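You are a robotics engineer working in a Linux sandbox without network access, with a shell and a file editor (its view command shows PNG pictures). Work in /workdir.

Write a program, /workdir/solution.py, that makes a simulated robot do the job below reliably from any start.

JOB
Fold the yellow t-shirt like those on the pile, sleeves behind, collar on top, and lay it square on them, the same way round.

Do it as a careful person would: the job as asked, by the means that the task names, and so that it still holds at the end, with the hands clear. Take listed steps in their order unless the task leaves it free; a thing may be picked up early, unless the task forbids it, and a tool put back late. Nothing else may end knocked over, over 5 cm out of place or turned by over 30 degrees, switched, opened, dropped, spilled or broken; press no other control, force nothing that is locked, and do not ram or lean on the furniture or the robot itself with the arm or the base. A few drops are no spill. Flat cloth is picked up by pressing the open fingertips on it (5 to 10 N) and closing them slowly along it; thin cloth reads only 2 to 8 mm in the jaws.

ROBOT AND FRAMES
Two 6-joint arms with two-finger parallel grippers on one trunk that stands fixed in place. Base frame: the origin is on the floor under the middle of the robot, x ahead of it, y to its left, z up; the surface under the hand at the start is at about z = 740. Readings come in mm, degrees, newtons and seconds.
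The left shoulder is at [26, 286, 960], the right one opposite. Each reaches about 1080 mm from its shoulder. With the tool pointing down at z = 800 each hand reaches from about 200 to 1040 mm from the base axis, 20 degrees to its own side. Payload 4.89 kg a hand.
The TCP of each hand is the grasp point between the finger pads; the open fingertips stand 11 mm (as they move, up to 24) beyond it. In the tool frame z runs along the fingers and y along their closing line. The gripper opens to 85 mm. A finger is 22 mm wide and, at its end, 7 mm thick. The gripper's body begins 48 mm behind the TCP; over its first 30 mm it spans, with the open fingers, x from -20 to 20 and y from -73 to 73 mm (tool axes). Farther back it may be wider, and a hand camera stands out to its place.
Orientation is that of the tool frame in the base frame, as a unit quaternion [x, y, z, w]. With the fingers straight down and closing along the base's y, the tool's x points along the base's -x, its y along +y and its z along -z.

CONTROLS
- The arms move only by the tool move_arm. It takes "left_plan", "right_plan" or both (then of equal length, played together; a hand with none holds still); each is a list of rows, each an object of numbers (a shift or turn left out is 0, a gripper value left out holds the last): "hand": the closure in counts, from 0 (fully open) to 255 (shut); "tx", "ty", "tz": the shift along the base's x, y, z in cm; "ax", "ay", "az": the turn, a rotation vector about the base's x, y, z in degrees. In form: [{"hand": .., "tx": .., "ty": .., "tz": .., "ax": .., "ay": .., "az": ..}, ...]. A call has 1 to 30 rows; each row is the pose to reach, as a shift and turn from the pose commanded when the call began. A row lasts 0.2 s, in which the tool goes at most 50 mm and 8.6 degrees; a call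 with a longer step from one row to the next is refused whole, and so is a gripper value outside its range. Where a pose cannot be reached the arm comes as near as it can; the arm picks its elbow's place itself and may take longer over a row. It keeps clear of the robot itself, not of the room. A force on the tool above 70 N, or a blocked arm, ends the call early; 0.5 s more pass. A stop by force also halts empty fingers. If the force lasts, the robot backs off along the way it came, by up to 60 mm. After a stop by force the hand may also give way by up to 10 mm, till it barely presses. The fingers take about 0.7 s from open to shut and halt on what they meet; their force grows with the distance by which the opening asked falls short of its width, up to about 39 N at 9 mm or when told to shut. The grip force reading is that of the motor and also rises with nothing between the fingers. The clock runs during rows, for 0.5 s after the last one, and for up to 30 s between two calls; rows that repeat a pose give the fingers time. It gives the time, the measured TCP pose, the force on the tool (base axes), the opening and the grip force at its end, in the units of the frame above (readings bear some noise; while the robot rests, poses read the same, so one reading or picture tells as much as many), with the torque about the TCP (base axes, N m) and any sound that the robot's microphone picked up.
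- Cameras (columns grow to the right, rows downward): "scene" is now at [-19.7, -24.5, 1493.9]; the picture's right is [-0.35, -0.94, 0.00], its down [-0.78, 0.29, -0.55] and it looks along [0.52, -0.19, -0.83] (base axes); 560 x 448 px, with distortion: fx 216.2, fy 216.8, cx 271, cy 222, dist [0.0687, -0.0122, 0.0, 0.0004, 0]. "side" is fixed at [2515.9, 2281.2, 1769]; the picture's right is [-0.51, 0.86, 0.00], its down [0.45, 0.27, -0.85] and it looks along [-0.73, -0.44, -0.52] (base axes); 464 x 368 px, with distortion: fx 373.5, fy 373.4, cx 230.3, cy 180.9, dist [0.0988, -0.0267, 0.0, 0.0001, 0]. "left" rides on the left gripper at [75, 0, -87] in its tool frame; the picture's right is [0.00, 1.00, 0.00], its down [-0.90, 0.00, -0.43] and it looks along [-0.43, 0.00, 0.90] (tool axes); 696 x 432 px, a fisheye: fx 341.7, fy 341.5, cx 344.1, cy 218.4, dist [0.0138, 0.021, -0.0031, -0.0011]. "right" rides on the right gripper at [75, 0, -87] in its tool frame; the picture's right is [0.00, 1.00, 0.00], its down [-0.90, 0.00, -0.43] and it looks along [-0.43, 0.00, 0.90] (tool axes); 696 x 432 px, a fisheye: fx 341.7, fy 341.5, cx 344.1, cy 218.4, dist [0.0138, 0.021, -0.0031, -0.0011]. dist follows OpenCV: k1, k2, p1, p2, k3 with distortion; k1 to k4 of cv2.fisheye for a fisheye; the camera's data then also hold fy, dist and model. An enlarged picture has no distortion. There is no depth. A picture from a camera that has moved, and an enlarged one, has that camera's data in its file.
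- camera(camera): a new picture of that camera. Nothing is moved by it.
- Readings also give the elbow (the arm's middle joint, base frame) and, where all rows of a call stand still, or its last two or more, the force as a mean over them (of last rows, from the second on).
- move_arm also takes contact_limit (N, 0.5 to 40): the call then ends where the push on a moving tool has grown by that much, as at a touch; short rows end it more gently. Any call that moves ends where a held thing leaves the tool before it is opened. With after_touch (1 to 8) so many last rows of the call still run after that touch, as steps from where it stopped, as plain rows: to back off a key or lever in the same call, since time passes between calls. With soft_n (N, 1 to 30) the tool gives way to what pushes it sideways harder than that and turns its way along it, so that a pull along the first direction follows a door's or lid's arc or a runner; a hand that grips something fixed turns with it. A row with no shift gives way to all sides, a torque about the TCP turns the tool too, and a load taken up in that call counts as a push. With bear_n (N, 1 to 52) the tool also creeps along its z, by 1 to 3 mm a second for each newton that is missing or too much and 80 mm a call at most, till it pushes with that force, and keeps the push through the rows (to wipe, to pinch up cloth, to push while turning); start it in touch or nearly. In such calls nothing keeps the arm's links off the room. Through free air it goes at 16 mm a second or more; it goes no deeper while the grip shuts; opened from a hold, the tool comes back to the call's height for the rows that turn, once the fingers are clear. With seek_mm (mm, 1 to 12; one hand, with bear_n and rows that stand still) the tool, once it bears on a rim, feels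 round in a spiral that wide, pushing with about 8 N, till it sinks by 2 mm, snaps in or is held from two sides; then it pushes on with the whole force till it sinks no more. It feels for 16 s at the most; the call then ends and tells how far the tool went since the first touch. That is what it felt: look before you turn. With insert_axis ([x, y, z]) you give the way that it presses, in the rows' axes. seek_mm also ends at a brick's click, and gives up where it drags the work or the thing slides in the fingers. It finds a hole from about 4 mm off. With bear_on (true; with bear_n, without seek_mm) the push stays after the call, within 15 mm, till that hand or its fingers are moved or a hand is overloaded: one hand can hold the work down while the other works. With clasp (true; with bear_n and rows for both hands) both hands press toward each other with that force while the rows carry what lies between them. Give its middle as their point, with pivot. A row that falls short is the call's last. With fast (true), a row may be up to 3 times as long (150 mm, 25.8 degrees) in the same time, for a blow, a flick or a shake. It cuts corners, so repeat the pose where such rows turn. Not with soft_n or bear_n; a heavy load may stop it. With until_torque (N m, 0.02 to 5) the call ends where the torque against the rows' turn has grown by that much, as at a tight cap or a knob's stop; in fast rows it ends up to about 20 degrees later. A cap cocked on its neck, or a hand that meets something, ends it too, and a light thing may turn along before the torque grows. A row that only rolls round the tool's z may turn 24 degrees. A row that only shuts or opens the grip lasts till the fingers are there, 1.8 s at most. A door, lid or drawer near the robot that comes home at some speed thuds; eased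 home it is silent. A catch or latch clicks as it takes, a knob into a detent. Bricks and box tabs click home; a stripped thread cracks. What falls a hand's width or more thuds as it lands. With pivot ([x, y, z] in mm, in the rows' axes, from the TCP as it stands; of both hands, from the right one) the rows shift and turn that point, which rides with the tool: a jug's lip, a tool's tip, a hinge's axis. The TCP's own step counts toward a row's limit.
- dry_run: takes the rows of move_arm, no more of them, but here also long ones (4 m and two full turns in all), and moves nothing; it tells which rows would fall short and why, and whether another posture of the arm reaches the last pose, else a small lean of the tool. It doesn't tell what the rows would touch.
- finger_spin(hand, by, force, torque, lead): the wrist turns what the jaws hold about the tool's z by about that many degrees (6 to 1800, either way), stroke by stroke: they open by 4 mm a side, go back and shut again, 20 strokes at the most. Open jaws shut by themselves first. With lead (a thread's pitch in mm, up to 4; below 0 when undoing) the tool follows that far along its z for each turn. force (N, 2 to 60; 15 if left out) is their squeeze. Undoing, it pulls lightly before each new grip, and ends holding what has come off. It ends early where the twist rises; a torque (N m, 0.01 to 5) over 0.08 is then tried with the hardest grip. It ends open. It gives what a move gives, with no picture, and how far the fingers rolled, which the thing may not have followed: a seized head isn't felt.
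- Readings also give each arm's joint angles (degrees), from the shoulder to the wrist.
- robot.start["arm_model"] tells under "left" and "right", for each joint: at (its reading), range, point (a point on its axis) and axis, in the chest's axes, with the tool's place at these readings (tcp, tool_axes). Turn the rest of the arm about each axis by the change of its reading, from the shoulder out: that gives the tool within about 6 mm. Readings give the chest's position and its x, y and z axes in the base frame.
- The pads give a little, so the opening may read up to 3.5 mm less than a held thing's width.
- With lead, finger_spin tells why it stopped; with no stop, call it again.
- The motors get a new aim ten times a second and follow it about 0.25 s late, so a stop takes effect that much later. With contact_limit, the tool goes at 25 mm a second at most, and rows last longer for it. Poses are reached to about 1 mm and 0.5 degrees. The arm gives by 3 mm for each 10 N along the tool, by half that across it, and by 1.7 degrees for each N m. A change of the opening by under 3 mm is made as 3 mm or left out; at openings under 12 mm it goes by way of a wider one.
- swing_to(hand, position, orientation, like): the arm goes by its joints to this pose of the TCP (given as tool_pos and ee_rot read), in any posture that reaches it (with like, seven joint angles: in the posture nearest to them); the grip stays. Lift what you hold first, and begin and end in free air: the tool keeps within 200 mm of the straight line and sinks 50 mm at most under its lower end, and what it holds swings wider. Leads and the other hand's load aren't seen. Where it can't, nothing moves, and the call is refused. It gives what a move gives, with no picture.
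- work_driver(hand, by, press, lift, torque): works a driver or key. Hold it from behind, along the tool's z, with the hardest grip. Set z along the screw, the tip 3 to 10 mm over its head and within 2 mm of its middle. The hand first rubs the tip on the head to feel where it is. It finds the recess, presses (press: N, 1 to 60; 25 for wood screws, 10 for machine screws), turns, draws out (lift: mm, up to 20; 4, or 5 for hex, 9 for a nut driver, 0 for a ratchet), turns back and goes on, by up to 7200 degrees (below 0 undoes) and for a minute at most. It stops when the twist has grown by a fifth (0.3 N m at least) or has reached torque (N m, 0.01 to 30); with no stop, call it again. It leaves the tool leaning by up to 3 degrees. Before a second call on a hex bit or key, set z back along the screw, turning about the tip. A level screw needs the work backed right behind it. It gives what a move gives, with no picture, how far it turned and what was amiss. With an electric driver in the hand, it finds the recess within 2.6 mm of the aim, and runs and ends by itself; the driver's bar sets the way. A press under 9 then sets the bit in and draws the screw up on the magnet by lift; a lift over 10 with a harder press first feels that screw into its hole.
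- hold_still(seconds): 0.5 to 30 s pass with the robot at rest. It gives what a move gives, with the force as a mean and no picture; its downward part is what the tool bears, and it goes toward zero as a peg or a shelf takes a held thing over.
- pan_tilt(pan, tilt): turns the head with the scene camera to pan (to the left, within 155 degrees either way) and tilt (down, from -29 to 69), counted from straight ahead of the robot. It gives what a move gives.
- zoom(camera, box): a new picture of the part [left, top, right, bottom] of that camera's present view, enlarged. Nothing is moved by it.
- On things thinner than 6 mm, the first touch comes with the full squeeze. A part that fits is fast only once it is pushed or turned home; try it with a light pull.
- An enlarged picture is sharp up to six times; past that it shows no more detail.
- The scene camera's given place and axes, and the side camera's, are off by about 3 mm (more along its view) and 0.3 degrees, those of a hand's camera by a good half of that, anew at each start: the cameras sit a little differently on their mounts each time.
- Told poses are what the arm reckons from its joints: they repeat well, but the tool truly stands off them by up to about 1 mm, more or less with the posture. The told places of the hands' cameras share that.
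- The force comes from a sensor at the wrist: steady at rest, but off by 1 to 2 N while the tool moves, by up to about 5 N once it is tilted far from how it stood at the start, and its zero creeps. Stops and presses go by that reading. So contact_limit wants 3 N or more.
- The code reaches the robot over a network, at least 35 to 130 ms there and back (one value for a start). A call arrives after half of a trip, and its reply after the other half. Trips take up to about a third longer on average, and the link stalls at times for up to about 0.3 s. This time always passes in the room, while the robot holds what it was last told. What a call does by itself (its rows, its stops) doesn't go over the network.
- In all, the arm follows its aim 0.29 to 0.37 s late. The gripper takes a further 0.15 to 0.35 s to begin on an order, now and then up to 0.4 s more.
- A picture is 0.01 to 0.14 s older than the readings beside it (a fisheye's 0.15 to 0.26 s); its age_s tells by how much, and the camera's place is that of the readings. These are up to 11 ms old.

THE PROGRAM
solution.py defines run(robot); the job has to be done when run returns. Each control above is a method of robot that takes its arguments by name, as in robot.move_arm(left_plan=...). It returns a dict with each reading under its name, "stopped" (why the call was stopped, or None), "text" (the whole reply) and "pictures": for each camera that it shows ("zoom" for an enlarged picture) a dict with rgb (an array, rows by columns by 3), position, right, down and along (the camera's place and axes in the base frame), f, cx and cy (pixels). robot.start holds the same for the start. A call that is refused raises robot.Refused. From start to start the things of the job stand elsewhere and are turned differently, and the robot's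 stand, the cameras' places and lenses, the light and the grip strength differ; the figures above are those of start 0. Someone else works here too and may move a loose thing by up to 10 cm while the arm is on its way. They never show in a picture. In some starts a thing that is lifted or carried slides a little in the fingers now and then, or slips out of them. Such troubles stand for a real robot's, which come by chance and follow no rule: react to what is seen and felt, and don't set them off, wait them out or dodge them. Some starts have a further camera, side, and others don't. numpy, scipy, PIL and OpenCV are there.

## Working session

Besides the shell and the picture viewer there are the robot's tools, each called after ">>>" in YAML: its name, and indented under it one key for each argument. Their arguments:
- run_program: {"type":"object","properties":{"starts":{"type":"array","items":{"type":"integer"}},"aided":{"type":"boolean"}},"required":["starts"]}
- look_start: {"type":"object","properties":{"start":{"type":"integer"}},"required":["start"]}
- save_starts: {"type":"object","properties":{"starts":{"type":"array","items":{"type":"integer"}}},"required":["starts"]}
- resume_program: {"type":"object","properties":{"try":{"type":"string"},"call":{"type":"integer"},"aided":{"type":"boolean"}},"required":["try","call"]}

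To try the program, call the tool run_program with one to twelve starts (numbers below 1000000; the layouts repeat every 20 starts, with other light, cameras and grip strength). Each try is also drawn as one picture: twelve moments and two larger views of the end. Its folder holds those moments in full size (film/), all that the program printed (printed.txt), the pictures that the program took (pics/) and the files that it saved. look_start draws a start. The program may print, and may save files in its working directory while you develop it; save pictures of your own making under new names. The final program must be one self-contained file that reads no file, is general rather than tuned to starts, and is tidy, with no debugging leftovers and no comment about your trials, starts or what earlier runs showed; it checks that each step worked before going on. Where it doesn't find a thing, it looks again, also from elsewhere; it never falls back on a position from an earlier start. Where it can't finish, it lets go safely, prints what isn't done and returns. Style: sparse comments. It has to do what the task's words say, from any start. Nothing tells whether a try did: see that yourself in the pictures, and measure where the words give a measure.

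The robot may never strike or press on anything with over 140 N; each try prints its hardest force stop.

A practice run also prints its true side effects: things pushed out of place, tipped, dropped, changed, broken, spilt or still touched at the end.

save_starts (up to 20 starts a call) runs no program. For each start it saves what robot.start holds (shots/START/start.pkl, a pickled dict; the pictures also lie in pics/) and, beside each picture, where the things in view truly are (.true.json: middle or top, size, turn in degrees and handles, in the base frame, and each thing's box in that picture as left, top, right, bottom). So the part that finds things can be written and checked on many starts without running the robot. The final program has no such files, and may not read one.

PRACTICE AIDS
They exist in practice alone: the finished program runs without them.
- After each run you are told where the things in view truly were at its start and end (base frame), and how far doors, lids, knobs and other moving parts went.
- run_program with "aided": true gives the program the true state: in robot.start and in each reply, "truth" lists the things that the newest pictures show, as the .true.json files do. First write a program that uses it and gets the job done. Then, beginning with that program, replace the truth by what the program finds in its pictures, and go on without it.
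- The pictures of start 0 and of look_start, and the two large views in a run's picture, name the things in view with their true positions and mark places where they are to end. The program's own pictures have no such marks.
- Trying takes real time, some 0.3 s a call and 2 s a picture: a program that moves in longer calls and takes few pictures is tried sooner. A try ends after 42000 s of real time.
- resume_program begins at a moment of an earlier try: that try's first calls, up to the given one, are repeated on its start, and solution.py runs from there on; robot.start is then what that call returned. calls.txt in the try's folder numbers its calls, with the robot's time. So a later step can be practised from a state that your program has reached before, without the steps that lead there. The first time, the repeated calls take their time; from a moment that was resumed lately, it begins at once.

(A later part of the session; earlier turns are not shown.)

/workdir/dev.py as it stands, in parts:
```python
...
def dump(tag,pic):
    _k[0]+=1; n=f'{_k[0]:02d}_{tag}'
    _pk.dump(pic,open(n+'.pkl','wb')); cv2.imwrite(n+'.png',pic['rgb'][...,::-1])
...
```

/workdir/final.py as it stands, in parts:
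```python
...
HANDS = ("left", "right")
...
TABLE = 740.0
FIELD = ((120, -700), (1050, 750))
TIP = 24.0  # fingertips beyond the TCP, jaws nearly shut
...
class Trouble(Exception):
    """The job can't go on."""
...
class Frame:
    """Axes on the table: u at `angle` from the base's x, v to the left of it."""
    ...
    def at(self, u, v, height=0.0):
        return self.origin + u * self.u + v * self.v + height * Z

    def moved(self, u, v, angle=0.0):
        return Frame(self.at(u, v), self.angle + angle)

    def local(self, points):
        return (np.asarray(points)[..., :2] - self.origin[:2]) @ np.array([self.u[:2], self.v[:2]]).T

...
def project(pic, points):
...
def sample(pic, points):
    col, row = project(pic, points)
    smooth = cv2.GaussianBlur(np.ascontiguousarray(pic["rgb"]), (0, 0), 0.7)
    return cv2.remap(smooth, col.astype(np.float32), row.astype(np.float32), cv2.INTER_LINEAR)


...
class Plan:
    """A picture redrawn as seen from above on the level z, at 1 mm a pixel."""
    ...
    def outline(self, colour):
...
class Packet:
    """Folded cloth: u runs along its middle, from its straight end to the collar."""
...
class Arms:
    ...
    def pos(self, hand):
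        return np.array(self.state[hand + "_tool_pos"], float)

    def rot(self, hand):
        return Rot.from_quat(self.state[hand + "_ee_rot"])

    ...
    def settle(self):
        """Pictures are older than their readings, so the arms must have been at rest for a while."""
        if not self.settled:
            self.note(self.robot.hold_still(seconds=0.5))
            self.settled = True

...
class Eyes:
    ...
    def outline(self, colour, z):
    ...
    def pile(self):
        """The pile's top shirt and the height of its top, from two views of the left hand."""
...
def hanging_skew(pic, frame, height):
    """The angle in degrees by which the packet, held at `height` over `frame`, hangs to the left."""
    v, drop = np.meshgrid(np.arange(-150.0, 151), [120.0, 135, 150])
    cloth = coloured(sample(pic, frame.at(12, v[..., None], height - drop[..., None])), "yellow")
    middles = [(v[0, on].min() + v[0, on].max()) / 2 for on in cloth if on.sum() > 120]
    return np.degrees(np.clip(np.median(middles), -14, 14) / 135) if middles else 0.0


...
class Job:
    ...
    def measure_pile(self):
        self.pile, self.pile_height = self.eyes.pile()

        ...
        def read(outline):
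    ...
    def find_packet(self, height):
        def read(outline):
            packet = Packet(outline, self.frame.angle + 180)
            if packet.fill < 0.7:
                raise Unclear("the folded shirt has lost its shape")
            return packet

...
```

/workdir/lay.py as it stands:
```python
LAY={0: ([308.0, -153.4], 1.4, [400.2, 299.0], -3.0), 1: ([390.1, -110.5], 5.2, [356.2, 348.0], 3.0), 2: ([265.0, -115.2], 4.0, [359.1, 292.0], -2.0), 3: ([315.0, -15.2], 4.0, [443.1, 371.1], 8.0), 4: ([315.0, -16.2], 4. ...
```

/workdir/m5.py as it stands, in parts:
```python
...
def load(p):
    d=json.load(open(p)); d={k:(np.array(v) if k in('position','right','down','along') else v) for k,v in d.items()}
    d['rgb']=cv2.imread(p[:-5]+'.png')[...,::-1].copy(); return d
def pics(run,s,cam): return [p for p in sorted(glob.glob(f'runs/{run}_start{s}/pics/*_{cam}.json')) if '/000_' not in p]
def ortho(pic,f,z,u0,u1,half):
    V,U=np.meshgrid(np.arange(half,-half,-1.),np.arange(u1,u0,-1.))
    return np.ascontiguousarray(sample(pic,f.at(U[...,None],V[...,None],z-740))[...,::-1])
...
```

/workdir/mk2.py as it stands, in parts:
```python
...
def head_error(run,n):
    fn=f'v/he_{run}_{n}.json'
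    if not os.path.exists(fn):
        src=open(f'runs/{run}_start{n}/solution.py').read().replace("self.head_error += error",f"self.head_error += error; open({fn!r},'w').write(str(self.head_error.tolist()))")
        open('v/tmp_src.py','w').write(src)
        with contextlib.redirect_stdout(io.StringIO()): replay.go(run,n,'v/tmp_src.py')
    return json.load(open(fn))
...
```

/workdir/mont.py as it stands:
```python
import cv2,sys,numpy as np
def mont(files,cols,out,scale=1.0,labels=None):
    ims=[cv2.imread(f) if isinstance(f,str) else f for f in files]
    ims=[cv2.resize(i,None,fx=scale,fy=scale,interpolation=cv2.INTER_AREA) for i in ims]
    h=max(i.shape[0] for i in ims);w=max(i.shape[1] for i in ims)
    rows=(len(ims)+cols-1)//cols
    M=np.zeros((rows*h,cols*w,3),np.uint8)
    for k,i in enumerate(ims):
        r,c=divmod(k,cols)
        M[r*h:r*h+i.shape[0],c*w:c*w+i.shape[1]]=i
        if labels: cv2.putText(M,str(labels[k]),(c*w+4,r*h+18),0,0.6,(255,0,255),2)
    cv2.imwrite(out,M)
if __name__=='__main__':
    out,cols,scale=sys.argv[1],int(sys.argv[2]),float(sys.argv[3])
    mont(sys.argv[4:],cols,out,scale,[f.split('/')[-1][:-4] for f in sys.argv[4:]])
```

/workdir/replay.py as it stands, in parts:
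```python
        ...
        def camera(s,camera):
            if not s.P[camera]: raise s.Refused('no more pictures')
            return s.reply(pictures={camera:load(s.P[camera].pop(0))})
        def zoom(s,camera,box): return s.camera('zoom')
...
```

```bash
cd /workdir && ls && cat mkcross.py && cat mkend.py && cat m5.py && cat m14.py && cat m13.py
```

```text
__pycache__
arm.py
core.py
dev.py
dry1.py
dry2.py
e1.py
e2.py
e3.py
e4.py
e5.py
fake.py
final.py
final_014.py
final_015.py
final_027.py
final_032.py
final_043.py
final_055.py
final_063.py
final_070.py
final_072.py
grip.txt
ids.py
job.py
job_007.py
job_009.py
lay.py
lib.py
m1.py
m10.py
m11.py
m12.py
m13.py
m14.py
m15.py
m2.py
m3.py
m4.py
m5.py
m6.py
m7.py
m8.py
m9.py
mk2.py
mkcross.py
mkdev.py
mkend.py
mkexp.py
mkfrom.py
mkinj.py
mklog.py
mkpeek.py
mkread.py
mksq.py
mock.py
mont.py
pics
probe.py
replay.py
runs
shots
show.py
sol_010.py
solution.py
start0
t1.py
t10.py
t11.py
t12.py
t13.py
t14.py
t2.py
t3.py
t4.py
t5.py
t6.py
t7.py
t8.py
t9.py
v
var.py
w1.py
w2.py
w3.py
w4.py
w5.py
w6.py
w7.py
"""solution.py = a source file, going on from before the cross fold of an earlier try"""
import numpy as np,replay,io,contextlib,builtins
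def state(run,n):
    src=open(f'runs/{run}_start{n}/solution.py').read()+'''
def _keep(self):
    import builtins
    builtins.KEPT=(self.pile.outline.tolist(),float(self.pile_height),self.frame.origin[:2].tolist(),float(self.frame.angle),self.eyes.head_error.tolist()); raise Trouble("kept")
Job.fold_across=_keep
'''
    open('/tmp/_keep.py','w').write(src)
    with contextlib.redirect_stdout(io.StringIO()): replay.go(run,n,'/tmp/_keep.py')
    return builtins.KEPT
PEEK='''
def peek(job,tag):
    a=job.arms; a.settle(); p=job.eyes.head(); f=job.frame
    col,row=project(p,[f.at(u,v,z) for u in (-30,470) for v in (-130,130) for z in (0,120)])
    job.eyes.robot.zoom(camera="scene",box=[int(col.min()),max(0,int(row.min())),int(col.max()),min(448,int(row.max()))])
    print(tag,*[(h[0],f.local(a.pos(h)+a.rot(h).apply([0,0,TIP])).round(1).tolist(),a.state[h+"_grip_width"],a.state[h+"_gripper_force"],a.state[h+"_force"]) for h in HANDS])
_haul=Job.haul_or_undo
def haul(self,paths,rows):
    n=len(paths["left"]); peek(self,"pinched")
    for i,j in ((0,7),(7,14),(14,n)):
        _haul(self,{h:p[i:j] for h,p in paths.items()},rows-i); peek(self,"row %d"%j)
Job.haul_or_undo=haul
'''
def make(run,n,extra='',src='final.py',rest=False):
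    s=open(src).read(); s=s[:s.index('def run(robot):')]
    s+=f'''
KEPT={state(run,n)!r}
{extra}
def run(robot):
    job=Job(robot); job.pile=Packet(np.array(KEPT[0])); job.pile_height=KEPT[1]; job.eyes.pan=0
    job.frame=Frame(KEPT[2],KEPT[3]); job.eyes.head_error=np.array(KEPT[4])
    try:
        job.attempt(job.fold_across)
        if {rest}: job.attempt(job.stack); job.arms.park(); job.pat_flat(); job.check_result(); job.arms.park()
    except Trouble as e: print("Stopped",e); job.let_go()
'''
    open('solution.py','w').write(s)
PEEK2=PEEK[:PEEK.index('_haul=')]+'''
def release(self,hands,away):
    arms=self.arms; peek(self,"held")
    back={h:way_out(arms.pos(h),arms.rot(h),away) for h in hands}
    arms.play({h:p[:2] for h,p in back.items()}); peek(self,"open")
    arms.play({h:p[2:5] for h,p in back.items()}); peek(self,"back")
    arms.play({h:p[5:] for h,p in back.items()})
Job.release=release
'''
"""writes solution.py = final.py with run() replaced by: stereo of the finished pile, then each action + stereo"""
from lay import LAY
def make(start,*actions):
    s=open('final.py').read(); s=s[:s.index('def run(robot):')]
    s+=f'''
def stereo(job,f):
    a,r=job.arms,job.arms.robot
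    m=f.at(115,0,55)
    for side in (-70,0):
        a.play({{"left":[(np.array([m[0]+15,m[1]+side,TABLE+345]),DOWN,85)]}}); a.settle()
        p=a.note(r.camera(camera="left"))["pictures"]["left"]; col,row=project(p,m)
        r.zoom(camera="left",box=[int(col-135),max(0,int(row-135)),int(col+135),int(row+135)])
    a.park()
    p=a.note(r.camera(camera="scene"))["pictures"]["scene"]; col,row=project(p,m)
    r.zoom(camera="scene",box=[int(col-50),int(row-46),int(col+50),int(row+46)])
def run(robot):
    job=Job(robot); a=job.arms; f=Frame(*{LAY[start%20][2:]!r})
    stereo(job,f)
'''
    for act in actions: s+=act.rstrip()+'\n    a.park(); stereo(job,f)\n'
    open('solution.py','w').write(s)
def stroke(p,q,h,hand="left",step=20,width=0):
    return f'''
    p,q=f.at({p[0]},{p[1]},42+{h}),f.at({q[0]},{q[1]},42+{h}); rot=upright(q-p,f.v+0.1*f.u)
    a.play({{"{hand}":[pose(p+70*Z,rot,{width})]}})
    a.play({{"{hand}":[pose(x,rot,{width}) for x in (p,p)]}},{step}); print(a.state["{hand}_force"])
    a.play({{"{hand}":[pose(x,rot,{width}) for x in (q,q+70*Z)]}},{step})
'''
def pats(places,width=70,force=4,hand="left"):
    return f'''
    rot=upright(f.v,f.v)
    for u,v in {places!r}:
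        a.play({{"{hand}":[pose(f.at(u,v,42+z),rot,{width}) for z in (55,55,14)]}})
        a.bear({{"{hand}":[{{"tz":0.0}}]*4}},{force}); print(u,v,a.state["{hand}_force"],round(a.pos("{hand}")[2]-782-TIP,1))
        a.play({{"{hand}":[pose(f.at(u,v,42+55),rot,{width})]}},25)
'''
def pats2(places,width=40,force=5,rows=5,hand="left"):
    return f'''
    rot=upright(f.v,f.v)
    for u,v in {places!r}:
        a.play({{"{hand}":[pose(f.at(u,v,42+z),rot,{width}) for z in (55,55,30,15)]}})
        a.bear({{"{hand}":[{{"tz":0.0}}]*{rows}}},{force}); print(u,v,a.state["{hand}_force"][2],round(a.pos("{hand}")[2]-782-TIP,1),end=" | ")
        a.play({{"{hand}":[pose(f.at(u,v,42+55),rot,{width})]}},25)
'''
A=[pats2([(160,0),(125,0),(90,0),(55,0)]),pats2([(145,35),(145,-35),(55,-35),(55,35)])]
def nudge(u,v,dv,force=2,width=40,hand="left"):
    return f'''
    rot=upright(f.v,f.v)
    a.play({{"{hand}":[pose(f.at({u},{v},42+z),rot,{width}) for z in (60,60,32,18)]}})
    a.bear({{"{hand}":[{{"tz":0.0}}]*6}},{force}); print(a.state["{hand}_force"],round(a.pos("{hand}")[2]-782-TIP,1))
    a.bear({{"{hand}":[{{"tx":float(f.v[0]*{dv}*t/10),"ty":float(f.v[1]*{dv}*t/10)}} for t in np.arange(1,7)/6]}},{force}); print(a.state["{hand}_force"],round(a.pos("{hand}")[2]-782-TIP,1))
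    a.play({{"{hand}":[(a.pos("{hand}")+z*Z,rot,{width}) for z in (15,60)]}},25)
'''
def tuck(u,v0,v1,h=1,width=30,hand="left"):
    return f'''
    rot=upright(f.u,f.u*(1 if "{hand}"=="left" else -1))
    a.play({{"{hand}":[pose(f.at({u},{v0},42+z),rot,{width}) for z in (70,70,20,{h},{h})]}})
    a.play({{"{hand}":[pose(f.at({u},{v1},42+{h}),rot,{width})]*2}},5); print(a.state["{hand}_force"])
    a.play({{"{hand}":[pose(f.at({u},v,42+z),rot,{width}) for v,z in (({v0},{h}+3),({v0},70))]}},20)
'''
"""final top view with the true pile box, and the head's views after each fold"""
import sys,glob,json
from final import *
from mont import mont
from lay import LAY
def load(p):
    d=json.load(open(p)); d={k:(np.array(v) if k in('position','right','down','along') else v) for k,v in d.items()}
    d['rgb']=cv2.imread(p[:-5]+'.png')[...,::-1].copy(); return d
def pics(run,s,cam): return [p for p in sorted(glob.glob(f'runs/{run}_start{s}/pics/*_{cam}.json')) if '/000_' not in p]
def ortho(pic,f,z,u0,u1,half):
    V,U=np.meshgrid(np.arange(half,-half,-1.),np.arange(u1,u0,-1.))
    return np.ascontiguousarray(sample(pic,f.at(U[...,None],V[...,None],z-740))[...,::-1])
if __name__=='__main__':
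  run=sys.argv[1]; A=[];L=[]
  for s in sys.argv[2].split(','):
    f=Frame(*LAY[int(s)%20][2:]); im=ortho(load(pics(run,s,'left')[-1]),f,798,-30,260,125)
    cv2.rectangle(im,(125-95,260-229),(125+94,260),(255,0,0),1); A.append(im);L.append(s)
  mont(A,6,'v/a.png',1,L)
"""how far the lower layer shows beside the top one, by the dark line between them"""
from m5 import *
def shown(pic,f,draw=False):
    im=ortho(pic,f,797,-30,260,150); m=coloured(im[...,::-1],'yellow').astype('u1')
    m=cv2.morphologyEx(m,cv2.MORPH_OPEN,np.ones((3,3))); m=cv2.morphologyEx(m,cv2.MORPH_CLOSE,np.ones((5,5)))
    c=max(cv2.findContours(m,0,1)[0],key=cv2.contourArea); m=cv2.fillPoly(np.zeros_like(m),[c],1)>0
    g=cv2.GaussianBlur(im[...,1].astype('f4'),(0,0),0.8,sigmaY=3); res=[]; pts=[]
    top=260-np.nonzero(m.any(1))[0].min()
    for sg in (1,-1):
        d={}
        for u in range(100,top-22):
            row=g[260-u][::sg]; on=np.nonzero(m[260-u][::sg])[0]
            if len(on)<130: continue
            e=on[0]; best=(0,0)
            for k in range(e+4,e+34):
                dep=min(row[max(e+1,k-7):k].max(),row[k+1:k+7].max())/row[k]-1
                if dep>best[0]: best=(dep,k-e)
            d[u]=best[1]+1 if best[0]>0.045 else 0
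            if d[u]: pts.append((e+d[u] if sg>0 else 299-e-d[u],260-u))
        v=np.array(list(d.values())); w=np.lib.stride_tricks.sliding_window_view(v,17)
        us=np.array(list(d))[8:-8]; med=np.median(w,1); run=np.array([np.mean(v[max(0,i-25):i+17]>0) for i in range(len(med))])
        res.append(int(np.max(med*(run>0.7))))
    if draw:
        for x,y in pts[::3]: im[y,x]=(255,0,0)
        return res,im[:,25:-25]
    return res
if __name__=='__main__':
    A=[];L=[]
    for run in sys.argv[1:]:
        for d in sorted(glob.glob(f'runs/{run}_start*')):
            s=d.split('start')[1]; r,im=shown(load(pics(run,s,'left')[-1]),Frame(*LAY[int(s)%20][2:]),True)
            A.append(im);L.append(f'{s} {r[0]}|{r[1]}')
    print(*L,sep=', '); mont(A,8,'v/a.png',0.9,L)
"""hem offset after the cross fold (+ = left) and the step by which the lower layer shows at the end"""
from m5 import *
import os
def zooms(run,s):
    ok=[]
    for z in map(load,pics(run,s,'zoom')):
        try: o=Plan(z,745,*FIELD).outline('yellow'); ok.append((z,o,cv2.contourArea(o.astype('f4')),np.ptp(o,axis=0)))
        except Unclear: pass
    return ok
def edges(uv,x): v=uv[np.abs(uv[:,0]-x)<4,1]; return np.array([v.max(),v.min()])
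def table(run,s):
    ok=zooms(run,s)
    z,o,_,_=[x for x in ok if x[3][1]<330 and x[3][0]>400][-1]
    st=Packet(o,180+LAY[int(s)%20][1]); g=st.frame.moved(st.length,0,180); a=g.local(o)
    z=[x for x in ok if x[3][0]<300 and x[2]>30000][-1][0]
    b=g.local(Plan(z,754,*FIELD).outline('yellow'))
    d=(edges(b,65)-edges(a,65))*[1,-1]
    k=(np.abs(b[:,1])<65)&(b[:,0]>150); sl=np.degrees(np.polyfit(b[k,1],b[k,0],1)[0])
    return d,edges(b,190).mean(),sl
def steps(run,s):
    pf=Frame(*LAY[int(s)%20][2:]); im=ortho(load(pics(run,s,'left')[-1]),pf,796,-30,260,150); m=coloured(im[...,::-1],'yellow')
    m=cv2.morphologyEx(m.astype('u1'),cv2.MORPH_OPEN,np.ones((3,3))); n,l,st,_=cv2.connectedComponentsWithStats(m); m=l==1+np.argmax(st[1:,4])
    V=np.arange(150,-150,-1); out=[]
    for sg in (1,-1):
        e={u:(sg*V[m[260-u]]).max() for u in range(90,215) if m[260-u].any()}
        top=max(u for u in range(150,250) if (m[260-u]&(sg*V>np.median(list(e.values()))-28)).any())
        out.append(max(0,max(e[u]-e[u+12] for u in range(100,min(202,top-30)))))
    return out
if __name__=='__main__':
  R=[]
  for run in sys.argv[1:]:
    for d in sorted(glob.glob(f'runs/{run}_start*')):
        s=d.split('start')[1]
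        try: ex,mid,sl=table(run,s)
        except Exception as e: print(s,'?',repr(e)[:50]); continue
        try: l,r=steps(run,s)
        except Exception: print(run,s,'table excess L/R',ex.round().astype(int),'fold mid %.0f slant %.1f'%(mid,sl)); continue
        R.append((ex[0]-ex[1],mid,sl,l-r)); print(run,s,'table excess L/R',ex.round().astype(int),'fold mid %.0f slant %.1f'%(mid,sl),'| end step L/R',l,r)
  if len(R)>5: print(np.corrcoef(np.array(R).T).round(2), np.std(R,axis=0).round(1))
```

```bash
cd /workdir && ls runs 2>/dev/null | tail -30; ls -d */ | head -50
```

```text
065_start509
066_start509
067_start509
068_start506
069_start509
070_start600
070_start603
070_start605
070_start606
070_start607
070_start609
070_start610
070_start612
070_start614
070_start615
070_start616
070_start617
071_start605
072_start700
072_start701
072_start702
072_start704
072_start705
072_start708
072_start709
072_start711
072_start713
072_start717
072_start718
072_start719
__pycache__/
pics/
runs/
shots/
start0/
v/
```

```bash
cd /workdir && python3 m5.py 072 700,701,702,704,705,708,709,711,713,717,718,719 && cat runs/072_start713/calls.txt | cut -c1-200 | sed -n 55,110p; ls runs/072_start713 runs/072_start713/pics runs/072_start713/film; cat lay.py
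```

```text
55 43.8 s hold_still
56 43.8 s camera
57 43.9 s camera
58 45.2 s move_arm
59 46.5 s move_arm
60 48.6 s move_arm
61 48.7 s dry_run
62 52.2 s move_arm
63 52.2 s dry_run
64 55.5 s move_arm
65 55.6 s dry_run
66 58.1 s move_arm
67 58.1 s camera
68 58.5 s zoom
69 58.6 s camera
70 59.0 s zoom
71 59.1 s dry_run
72 62.4 s move_arm
73 62.4 s camera
74 63.8 s hold_still
75 63.9 s camera
76 63.9 s camera
77 65.2 s move_arm
78 66.5 s move_arm
79 68.6 s move_arm
80 68.7 s dry_run
81 73.4 s move_arm
82 73.5 s dry_run
83 76.8 s move_arm
84 76.8 s dry_run
85 80.1 s move_arm
86 80.2 s camera
87 80.6 s zoom
88 80.7 s camera
89 81.0 s zoom
90 82.5 s move_arm
91 83.5 s hold_still
92 83.6 s camera
93 85.2 s move_arm
94 86.3 s hold_still
95 86.3 s camera
96 88.0 s move_arm
97 88.0 s camera
98 88.2 s zoom
99 88.3 s dry_run
100 91.6 s move_arm
101 91.7 s camera
102 93.0 s hold_still
103 93.0 s camera
104 93.1 s camera
105 94.4 s move_arm
106 95.7 s move_arm
107 97.8 s move_arm
108 100.9 s move_arm
109 101.9 s hold_still
110 102.0 s camera
runs/072_start713:
calls.txt
film
film.png
pics
printed.txt
solution.py

runs/072_start713/film:
00_0s.png
01_9s.png
02_20s.png
03_38s.png
04_49s.png
05_59s.png
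06_77s.png
07_86s.png
08_98s.png
09_124s.png
10_147s.png
11_171s.png

runs/072_start713/pics:
000_left.json
000_left.png
000_right.json
000_right.png
000_scene.json
000_scene.png
000_side.json
000_side.png
004_scene.json
004_scene.png
005_zoom.json
005_zoom.png
008_right.json
008_right.png
009_scene.json
009_scene.png
011_scene.json
011_scene.png
012_zoom.json
012_zoom.png
015_left.json
015_left.png
019_left.json
019_left.png
021_scene.json
021_scene.png
022_zoom.json
022_zoom.png
035_scene.json
035_scene.png
037_left.json
037_left.png
038_right.json
038_right.png
052_scene.json
052_scene.png
053_zoom.json
053_zoom.png
054_scene.json
054_scene.png
055_zoom.json
055_zoom.png
058_scene.json
058_scene.png
060_right.json
060_right.png
061_left.json
061_left.png
073_scene.json
073_scene.png
074_zoom.json
074_zoom.png
075_scene.json
075_scene.png
076_zoom.json
076_zoom.png
079_scene.json
079_scene.png
081_left.json
081_left.png
082_right.json
082_right.png
094_scene.json
094_scene.png
095_zoom.json
095_zoom.png
096_scene.json
096_scene.png
097_zoom.json
097_zoom.png
100_left.json
100_left.png
104_left.json
104_left.png
106_scene.json
106_scene.png
107_zoom.json
107_zoom.png
110_scene.json
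110_scene.png
112_left.json
112_left.png
113_right.json
113_right.png
120_scene.json
120_scene.png
138_left.json
138_left.png
177_left.json
177_left.png
LAY={0: ([308.0, -153.4], 1.4, [400.2, 299.0], -3.0), 1: ([390.1, -110.5], 5.2, [356.2, 348.0], 3.0), 2: ([265.0, -115.2], 4.0, [359.1, 292.0], -2.0), 3: ([315.0, -15.2], 4.0, [443.1, 371.1], 8.0), 4: ([315.0, -16.2], 4.1, [415.1, 361.1], 8.0), 5: ([321.0, -15.3], 4.4, [432.1, 436.0], 2.0), 6: ([268.0, 0.9], 3.6, [370.3, 446.0], -4.0), 7: ([365.0, -15.2], 4.0, [408.1, 377.0], 2.0), 8: ([315.0, -66.2], 4.1, [459.1, 305.0], 2.0), 9: ([415.0, -16.2], 4.1, [509.1, 390.0], 2.0), 10: ([365.0, -116.2], 4.1, [369.9, 232.5], 15.0), 11: ([338.3, -98.9], 9.9, [351.6, 351.1], 6.0), 12: ([326.1, -92.0], 6.7, [309.1, 389.9], -8.0), 13: ([370.1, -167.6], 5.3, [385.1, 278.0], 2.0), 14: ([351.2, 8.1], 9.7, [414.3, 461.0], 4.0), 15: ([315.0, -66.2], 4.1, [440.4, 328.1], 5.0), 16: ([425.0, -53.0], 0.1, [545.3, 370.0], -4.0), 17: ([340.0, 46.8], 4.1, [402.2, 488.0], 3.0), 18: ([315.0, 33.8], 4.1, [402.1, 384.2], 11.0), 19: ([294.1, -34.4], 4.7, [352.6, 437.9], -6.0)}
```

View /workdir/v/a.png

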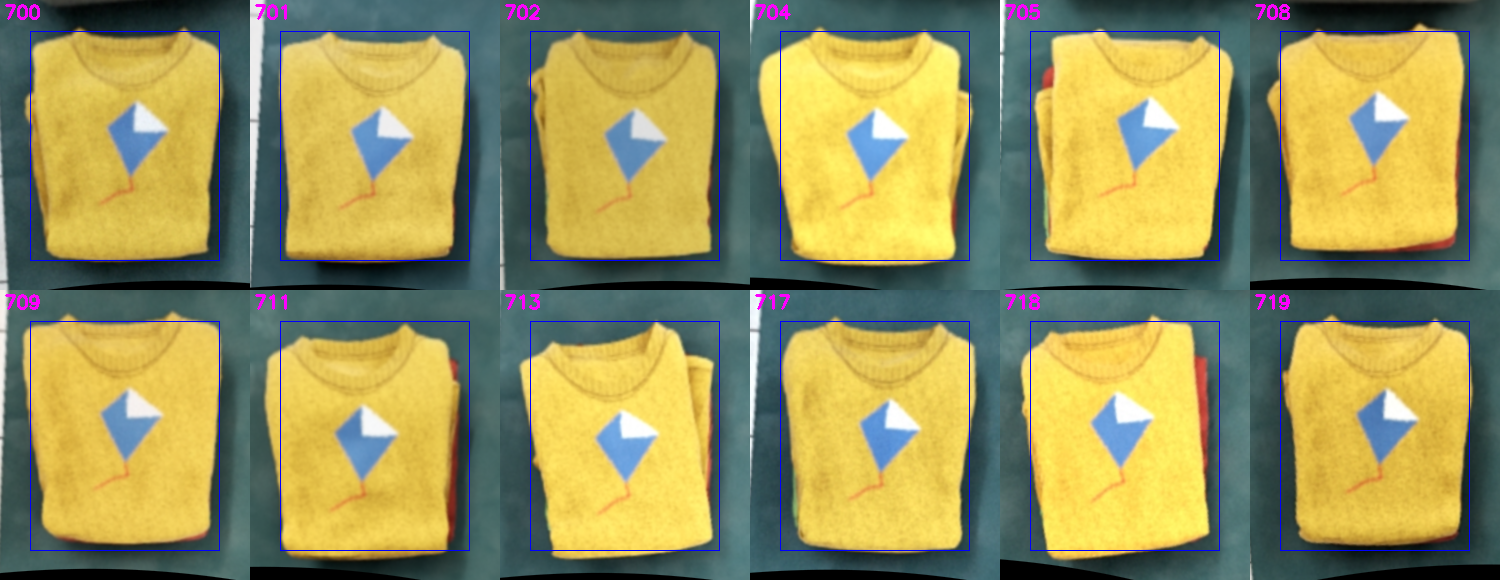

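```bash
cd /workdir && cat > m16.py <<'E'
"""the packet on the table, hanging, and at the end"""
from m5 import *
import re,pickle
run=sys.argv[1]; A=[];L=[]
for s in sys.argv[2].split(','):
    f=Frame(*LAY[int(s)%20][2:])
    sc=pics(run,s,'scene'); zs=pics(run,s,'zoom')
    z=load(zs[-1]); o=Plan(z,749,*FIELD).outline('yellow'); p=Packet(o,180+LAY[int(s)%20][1]); g=p.frame.moved(p.length,0,180)
    A.append(ortho(z,g,752,-30,260,125)); L.append(s+' table')
    h=load(sc[-1]); hang=p.length-32; clear=hang+49+35
    v,drop=np.meshgrid(np.arange(125.,-125,-1),np.arange(-40.,250))
    ff=g.moved(0.2*hang,0)
    A.append(np.ascontiguousarray(sample(h,ff.at(12,v[...,None],clear-drop[...,None]))[...,::-1])); L.append('skew %.1f'%hanging_skew(h,ff,clear))
    im=ortho(load(pics(run,s,'left')[-1]),f,798,-30,260,125); cv2.rectangle(im,(125-95,260-229),(125+94,260),(255,0,0),1); A.append(im);L.append('end')
mont(A,6,'v/a.png',1,L)
E
python3 m16.py 072 713,718,705,704,708,711; cat runs/072_start713/printed.txt runs/072_start718/printed.txt; cat replay.py
```

```text
The shirt measures 230 x 175 mm, the pile 218 x 177 mm; edges within 15 mm, turned by 3 degrees.
The shirt measures 232 x 171 mm, the pile 219 x 177 mm; edges within 14 mm, turned by 6 degrees.
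"""replays a try's own pictures, in order, to its own program (ideal arms) and logs what it derived"""
import sys,glob,json,pickle,importlib.util,numpy as np,cv2,io,contextlib
from scipy.spatial.transform import Rotation as Rot
from m5 import load,ortho
from lay import LAY
def go(run,n,src=None):
    d=f'runs/{run}_start{n}'
    sp=importlib.util.spec_from_file_location('S',src or d+'/solution.py'); M=importlib.util.module_from_spec(sp); sp.loader.exec_module(M)
    out={'off':[]}
    class Robot:
        class Refused(Exception): pass
        def __init__(s):
            s.start=pickle.load(open(f'shots/{int(n)%20}/start.pkl','rb')); s.st={k:v for k,v in s.start.items() if k!='pictures'}
            s.P={c:[p for p in sorted(glob.glob(f'{d}/pics/*_{c}.json')) if '/000_' not in p] for c in('scene','zoom','left','right')}
        def reply(s,**k): return dict(s.st,stopped=None,text='',**k)
        def pan_tilt(s,**k): return s.reply()
        def hold_still(s,**k): return s.reply()
        def dry_run(s,**k): return {'text':'every row is in reach'}
        def move_arm(s,bear_n=None,**k):
            assert len({len(v) for v in k.values()})==1
            for key,rows in k.items():
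                h=key[:-5]; p0=np.array(s.st[h+'_tool_pos']); r0=Rot.from_quat(s.st[h+'_ee_rot']); pp,rp=p0,r0
                assert 1<=len(rows)<=30
                for r in rows:
                    p=p0+10*np.array([r.get(a,0) for a in('tx','ty','tz')]); q=Rot.from_rotvec([r.get(a,0) for a in('ax','ay','az')],degrees=True)*r0
                    assert np.linalg.norm(p-pp)<=50 and np.degrees((q*rp.inv()).magnitude())<=8.6; pp,rp=p,q
                    if 'hand' in r: s.st[h+'_grip_width']=max(4,85*(1-r['hand']/255))
                s.st[h+'_tool_pos']=list(p); s.st[h+'_ee_rot']=list(q.as_quat())
            return s.reply()
        def camera(s,camera):
            if not s.P[camera]: raise s.Refused('no more pictures')
            return s.reply(pictures={camera:load(s.P[camera].pop(0))})
        def zoom(s,camera,box): return s.camera('zoom')
    ROOM={0:(30,0),1:(60,0),4:(0,15),8:(0,15),10:(45,15),11:(60,0),12:(15,0),13:(105,0),18:(0,30)}
    r=Robot()
    # which side went first: the left hand is at the hem (far) for the left side
    hov=load(r.P['right'][-4]) if len(r.P['right'])>=4 else None
    room=ROOM.get(int(n)%20,(0,0))
    if hov is not None: room=(0,room[1]) if hov['position'][0]>LAY[int(n)%20][0][0]+260 else (max(room[0],15),0)
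    M.Job.room_needed=lambda s,side:room[side>0]
    def wrap(o,name,fn):
        old=getattr(o,name)
        def new(*a,**k): v=old(*a,**k); fn(v,*a); return v
        setattr(o,name,new)
    wrap(M,'hanging_skew',lambda v,*a:out.update(skew=round(v,1)))
    wrap(M.Eyes,'edge_offset',lambda v,*a:out['off'].append(int(v)))
    wrap(M.Job,'check_side',lambda v,*a:out.setdefault('side',[]).append(int(v)))
    wrap(M.Job,'find_packet',lambda v,*a:out.update(pk=(int(v.length),int(v.width),round(float(v.fill),2))))
    wrap(M.Plan,'strays',lambda v,*a:v and out.setdefault('stray',[]).append(v))
    pf=M.Frame(*LAY[int(n)%20][2:])
    wrap(M.Job,'measure_pile',lambda v,j:out.update(pile=(*[int(x) for x in pf.local(j.pile.middle)-[114.5,0]],round(float(j.pile.frame.angle-pf.angle),1),int(j.pile_height))))
    with contextlib.redirect_stdout(io.StringIO()) as f: M.run(r)
    im=ortho(load([p for p in sorted(glob.glob(f'{d}/pics/*_left.json'))][-1]),pf,798,-30,260,150)
    m=M.coloured(im[...,::-1],'yellow'); V=np.arange(150,-150,-1); U=np.arange(260,-30,-1)
    if m.sum()>20000:
        out['mid']=[int((V[m[260-u]].max()+V[m[260-u]].min())/2) for u in(30,110,190)]
        out['w']=[int(np.ptp(V[m[260-u]])) for u in(30,110,190)]; out['v']=(int(V[m.any(0)].min()),int(V[m.any(0)].max())); out['u']=(int(U[m.any(1)].min()),int(U[m.any(1)].max()))
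    t=f.getvalue()
    print(n,str(out).replace("'",'').replace(', ',',').replace('np.float64',''),'' if t.startswith('The shirt') else t[:90].replace('\n',' '))
if __name__=='__main__':
    for n in sys.argv[2].split(','): go(sys.argv[1],n,sys.argv[3] if len(sys.argv)>3 else None)
```

View /workdir/v/a.png

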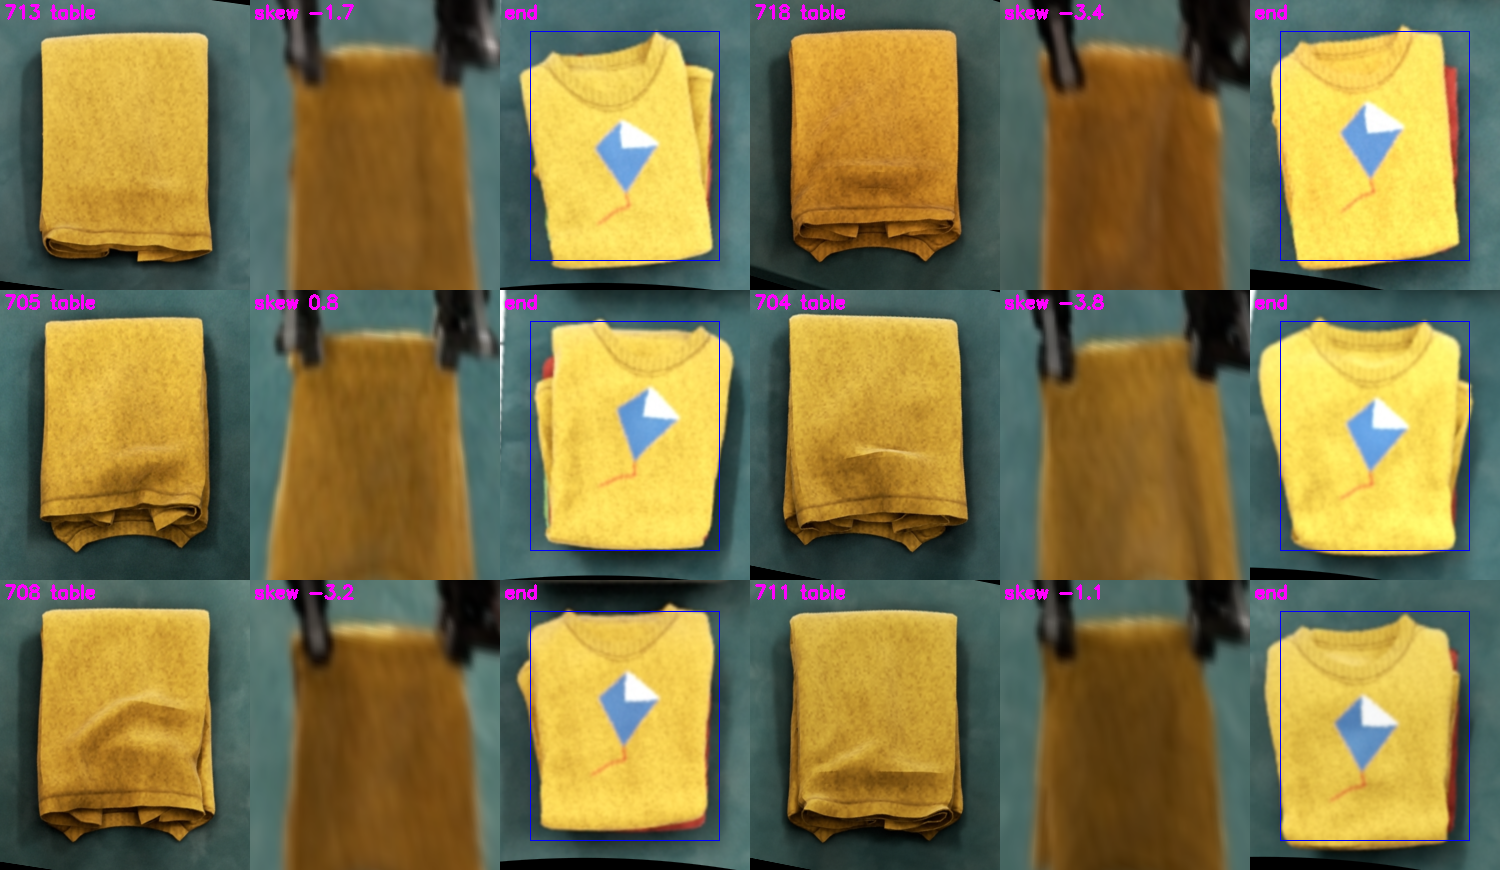

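```bash
cd /workdir && cat mklog.py mkpeek.py | head -60; head -30 grip.txt; ls shots/*/pics | grep -c side.png; for s in 700 701 702 704 705 708 709 711 713 717 718 719; do ls runs/072_start$s/pics/000_side.png 2>/dev/null; done; cat mont.py
cat > mkstack.py <<'E'
"""solution.py = a source file, going on from a moment of an earlier try's stacking"""
import numpy as np,replay,io,contextlib,builtins,os,pickle
def state(run,n):
    c=f'/tmp/st_{run}_{n}.pkl'
    if os.path.exists(c): return pickle.load(open(c,'rb'))
    src=open(f'runs/{run}_start{n}/solution.py').read()+'''
def _keep(self):
    import builtins
    self.measure_pile(); p=self.find_packet(9)
    builtins.KEPT=(self.pile.outline.tolist(),float(self.pile_height),self.frame.origin[:2].tolist(),float(self.frame.angle),self.eyes.head_error.tolist(),float(p.length)); raise Trouble("kept")
Job.stack=_keep
'''
    open('/tmp/_keep.py','w').write(src)
    with contextlib.redirect_stdout(io.StringIO()): replay.go(run,n,'/tmp/_keep.py')
    pickle.dump(builtins.KEPT,open(c,'wb')); return builtins.KEPT
HELP='''
def shot(job,cam,pts):
    r=job.arms.robot; job.arms.settle(); p=r.camera(camera=cam)["pictures"][cam]; col,row=project(p,pts); h,w=p["rgb"].shape[:2]
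    return r.zoom(camera=cam,box=[max(0,int(col.min())),max(0,int(row.min())),min(w,int(col.max())+1),min(h,int(row.max())+1)])["pictures"]["zoom"]
def tell(job,tag):
    a=job.arms; f=job.frame
    print(tag,*[(h[0],f.local(a.pos(h)+a.rot(h).apply([0,0,TIP])).round(1).tolist(),round(float((a.pos(h)+a.rot(h).apply([0,0,TIP]))[2]-TABLE),1),a.state[h+"_grip_width"],a.state[h+"_gripper_force"],a.state[h+"_force"]) for h in HANDS])
'''
def make(run,n,body,extra='',src='final.py'):
    s=open(src).read(); s=s[:s.index('def run(robot):')]
    s+=f'''
KEPT={state(run,n)!r}
{HELP}
{extra}
def run(robot):
    job=Job(robot); job.pile=Packet(np.array(KEPT[0])); job.pile_height=KEPT[1]; job.eyes.pan=0
    job.frame=f=Frame(KEPT[2],KEPT[3]); job.eyes.head_error=np.array(KEPT[4]); a=job.arms; length=KEPT[5]
{body}
'''
    open('solution.py','w').write(s)
E
python3 -c "
import mkstack
mkstack.make('072','713','''
    tell(job,'hang')
    pts=[f.at(u,v,z) for u in (0,90) for v in (-120,120) for z in (50,340)]
    shot(job,'scene',pts)
    try: shot(job,'side',pts)
    except robot.Refused as e: print(e)
    for h in HANDS: robot.camera(camera=h); robot.zoom(camera=h,box=[224,190,464,432])
''')"
```

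```text
"""solution.py = final.py + a log of the grip readings, saved to a file in the try's folder"""
s=open('final.py').read()
s+='''
import sys
_note=Arms.note
def note(self,reply):
    r=_note(self,reply)
    if "left_tool_pos" in reply and self.holding():
        names=[]; fr=sys._getframe(1)
        while fr: names.append(fr.f_code.co_name); fr=fr.f_back
        ph=[n for n in names if n in("fold_first_side","fold_second_side","check_side","fold_across","stack")]
        with open("grip.txt","a") as f:
            print(reply["clock"],ph[0] if ph else "-",names[0],*[reply[h+k] for h in HANDS for k in("_grip_width","_gripper_force")],
                  round(float(np.linalg.norm(self.pos("left")-self.pos("right"))),1),reply["left_force"],reply["right_force"],file=f)
    return r
Arms.note=note
'''
open('solution.py','w').write(s)
"""solution.py = print the resumed reply, then zoom on the hands from the head (and side, hands)"""
s=open('final.py').read(); s=s[:s.index('def run(robot):')]
s+='''
def run(robot):
    st=robot.start; print(st.get("stopped")); print(st.get("text","")[:1100])
    job=Job(robot); a=job.arms
    a.note(robot.hold_still(seconds=1.0)); print({h:a.state[h+"_grip_width"] for h in HANDS})
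    c=(a.pos("left")+a.pos("right"))/2-110*Z
    for cam,r in(("scene",70),("side",32)):
        try:
            p=a.note(robot.camera(camera=cam))["pictures"][cam]; col,row=project(p,c)
            robot.zoom(camera=cam,box=[int(col-r),int(row-r),int(col+r),int(row+r)])
        except robot.Refused as e: print(e)
    for h in HANDS: robot.camera(camera=h)
'''
open('solution.py','w').write(s)
0.0 fold_first_side bear 4 0.1 4 0.1 281.6 [0.0, 0.0, 0.0] [0.0, 0.0, 0.0]
0.0 fold_first_side play 4 0.1 4 0.1 282.7 [0.0, 0.0, 0.0] [0.0, 0.0, 0.0]
0.0 fold_first_side play 4 0.1 4 0.1 284.1 [0.0, 0.0, 0.0] [0.0, 0.0, 0.0]
0.0 fold_second_side bear 4 0.1 4 0.1 279.8 [0.0, 0.0, 0.0] [0.0, 0.0, 0.0]
0.0 fold_second_side play 4 0.1 4 0.1 282.2 [0.0, 0.0, 0.0] [0.0, 0.0, 0.0]
0.0 fold_across bear 4 0.1 4 0.1 133.5 [0.0, 0.0, 0.0] [0.0, 0.0, 0.0]
0.0 fold_across play 4 0.1 4 0.1 133.5 [0.0, 0.0, 0.0] [0.0, 0.0, 0.0]
0.0 stack bear 4 0.1 4 0.1 133.4 [0.0, 0.0, 0.0] [0.0, 0.0, 0.0]
0.0 stack play 4 0.1 4 0.1 135.2 [0.0, 0.0, 0.0] [0.0, 0.0, 0.0]
0.0 stack settle 4 0.1 4 0.1 135.2 [0.0, 0.0, 0.0] [0.0, 0.0, 0.0]
0.0 stack head 4 0.1 4 0.1 135.2 [0.0, 0.0, 0.0] [0.0, 0.0, 0.0]
0.0 stack play 4 0.1 4 0.1 135.2 [0.0, 0.0, 0.0] [0.0, 0.0, 0.0]
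0.0 stack play 4 0.1 4 0.1 135.2 [0.0, 0.0, 0.0] [0.0, 0.0, 0.0]
0.0 fold_first_side bear 4 0.1 4 0.2 281.4 [0.0, 0.0, 0.0] [0.0, 0.0, 0.0]
0.0 fold_first_side play 4 0.1 4 0.2 282.4 [0.0, 0.0, 0.0] [0.0, 0.0, 0.0]
0.0 fold_first_side play 4 0.1 4 0.2 283.7 [0.0, 0.0, 0.0] [0.0, 0.0, 0.0]
0.0 fold_second_side bear 4 0.1 4 0.2 283.0 [0.0, 0.0, 0.0] [0.0, 0.0, 0.0]
0.0 fold_second_side play 4 0.1 4 0.2 285.4 [0.0, 0.0, 0.0] [0.0, 0.0, 0.0]
0.0 fold_across bear 4 0.1 4 0.2 133.7 [0.0, 0.0, 0.0] [0.0, 0.0, 0.0]
0.0 fold_across play 4 0.1 4 0.2 133.7 [0.0, 0.0, 0.0] [0.0, 0.0, 0.0]
0.0 stack bear 4 0.1 4 0.2 134.1 [0.0, 0.0, 0.0] [0.0, 0.0, 0.0]
0.0 stack play 4 0.1 4 0.2 136.0 [0.0, 0.0, 0.0] [0.0, 0.0, 0.0]
0.0 stack settle 4 0.1 4 0.2 136.0 [0.0, 0.0, 0.0] [0.0, 0.0, 0.0]
0.0 stack head 4 0.1 4 0.2 136.0 [0.0, 0.0, 0.0] [0.0, 0.0, 0.0]
0.0 stack play 4 0.1 4 0.2 136.0 [0.0, 0.0, 0.0] [0.0, 0.0, 0.0]
0.0 stack play 4 0.1 4 0.2 135.9 [0.0, 0.0, 0.0] [0.0, 0.0, 0.0]
0.0 fold_first_side bear 4 0.1 4 0.2 279.2 [0.0, 0.0, 0.0] [0.0, 0.0, 0.0]
0.0 fold_first_side play 4 0.1 4 0.2 281.6 [0.0, 0.0, 0.0] [0.0, 0.0, 0.0]
0.0 - play 4 0.1 54.99999999999999 0.2 314.1 [0.0, 0.0, 0.0] [0.0, 0.0, 0.0]
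0.0 - play 4 0.1 54.99999999999999 0.2 432.5 [0.0, 0.0, 0.0] [0.0, 0.0, 0.0]
40
runs/072_start700/pics/000_side.png
runs/072_start701/pics/000_side.png
runs/072_start702/pics/000_side.png
runs/072_start704/pics/000_side.png
runs/072_start705/pics/000_side.png
runs/072_start708/pics/000_side.png
runs/072_start709/pics/000_side.png
runs/072_start711/pics/000_side.png
runs/072_start713/pics/000_side.png
runs/072_start717/pics/000_side.png
runs/072_start718/pics/000_side.png
runs/072_start719/pics/000_side.png
import cv2,sys,numpy as np
def mont(files,cols,out,scale=1.0,labels=None):
    ims=[cv2.imread(f) if isinstance(f,str) else f for f in files]
    ims=[cv2.resize(i,None,fx=scale,fy=scale,interpolation=cv2.INTER_AREA) for i in ims]
    h=max(i.shape[0] for i in ims);w=max(i.shape[1] for i in ims)
    rows=(len(ims)+cols-1)//cols
    M=np.zeros((rows*h,cols*w,3),np.uint8)
    for k,i in enumerate(ims):
        r,c=divmod(k,cols)
        M[r*h:r*h+i.shape[0],c*w:c*w+i.shape[1]]=i
        if labels: cv2.putText(M,str(labels[k]),(c*w+4,r*h+18),0,0.6,(255,0,255),2)
    cv2.imwrite(out,M)
if __name__=='__main__':
    out,cols,scale=sys.argv[1],int(sys.argv[2]),float(sys.argv[3])
    mont(sys.argv[4:],cols,out,scale,[f.split('/')[-1][:-4] for f in sys.argv[4:]])
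```

>>> resume_program:
  try: "072_start713"
  call: 109

```text
start 713: the program ran to its end; ended at 104 s after 9 calls; force stops 0; side effects: child tee is still touched; picture: runs/073_start713/film.png
truly, at the start (base frame, mm): yellow t-shirt middle [589.0, -147.0, 742.0], its own corners (two of the hem, then the upper outer ends) [[804.0, 40.0, 742.0], [835.0, -292.0, 742.0], [498.0, -409.0, 743.0], [451.0, 93.0, 743.0]], the middle of its top edge [387.0, -166.0, 742.0], 100% lying open; folded t-shirt middle [499.0, 282.0, 771.0], turned -87.0 degrees; folded t-shirt middle [510.0, 287.0, 750.0], turned -90.0 degrees; jam jar middle [593.0, -509.0, 773.0], turned -90.0 degrees; jam jar middle [514.0, -552.0, 773.0], turned -90.0 degrees; jam jar middle [593.0, -595.0, 773.0], turned -90.0 degrees; washing basket middle [840.0, 265.0, 777.0], turned -88.0 degrees; jar clip middle [438.0, -514.0, 760.0], turned -84.0 degrees; jam jar middle [514.0, -638.0, 773.0], turned -90.0 degrees
truly, at the end (base frame, mm): yellow t-shirt middle [386.0, -35.0, 931.0], its own corners (two of the hem, then the upper outer ends) [[370.0, -12.0, 825.0], [374.0, -78.0, 818.0], [359.0, 34.0, 925.0], [397.0, -95.0, 893.0]], the middle of its top edge [399.0, -27.0, 813.0], 8% lying open; folded t-shirt middle [499.0, 282.0, 771.0], turned -87.0 degrees; folded t-shirt middle [510.0, 287.0, 750.0], turned -90.0 degrees
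hang ('l', [38.8, 63.5], 269.6, 7.2, 26.1, [0.4, -0.9, 0.1]) ('r', [38.4, -63.7], 269.1, 7.2, 12.8, [0.2, 1.3, 0.0])
```

```bash
cd /workdir; cp final.py solution.py; ls runs/073_start713/pics; python3 - <<'E'
import glob,cv2
from mont import mont
z=sorted(glob.glob('runs/073_start713/pics/*_zoom.png'))
mont([cv2.resize(cv2.imread(p),None,fx=520/cv2.imread(p).shape[0],fy=520/cv2.imread(p).shape[0]) for p in z],4,'v/a.png',0.8)
E
```

```text
128_scene.json
128_scene.png
129_zoom.json
129_zoom.png
130_side.json
130_side.png
131_zoom.json
131_zoom.png
132_left.json
132_left.png
133_zoom.json
133_zoom.png
134_right.json
134_right.png
135_zoom.json
135_zoom.png
```

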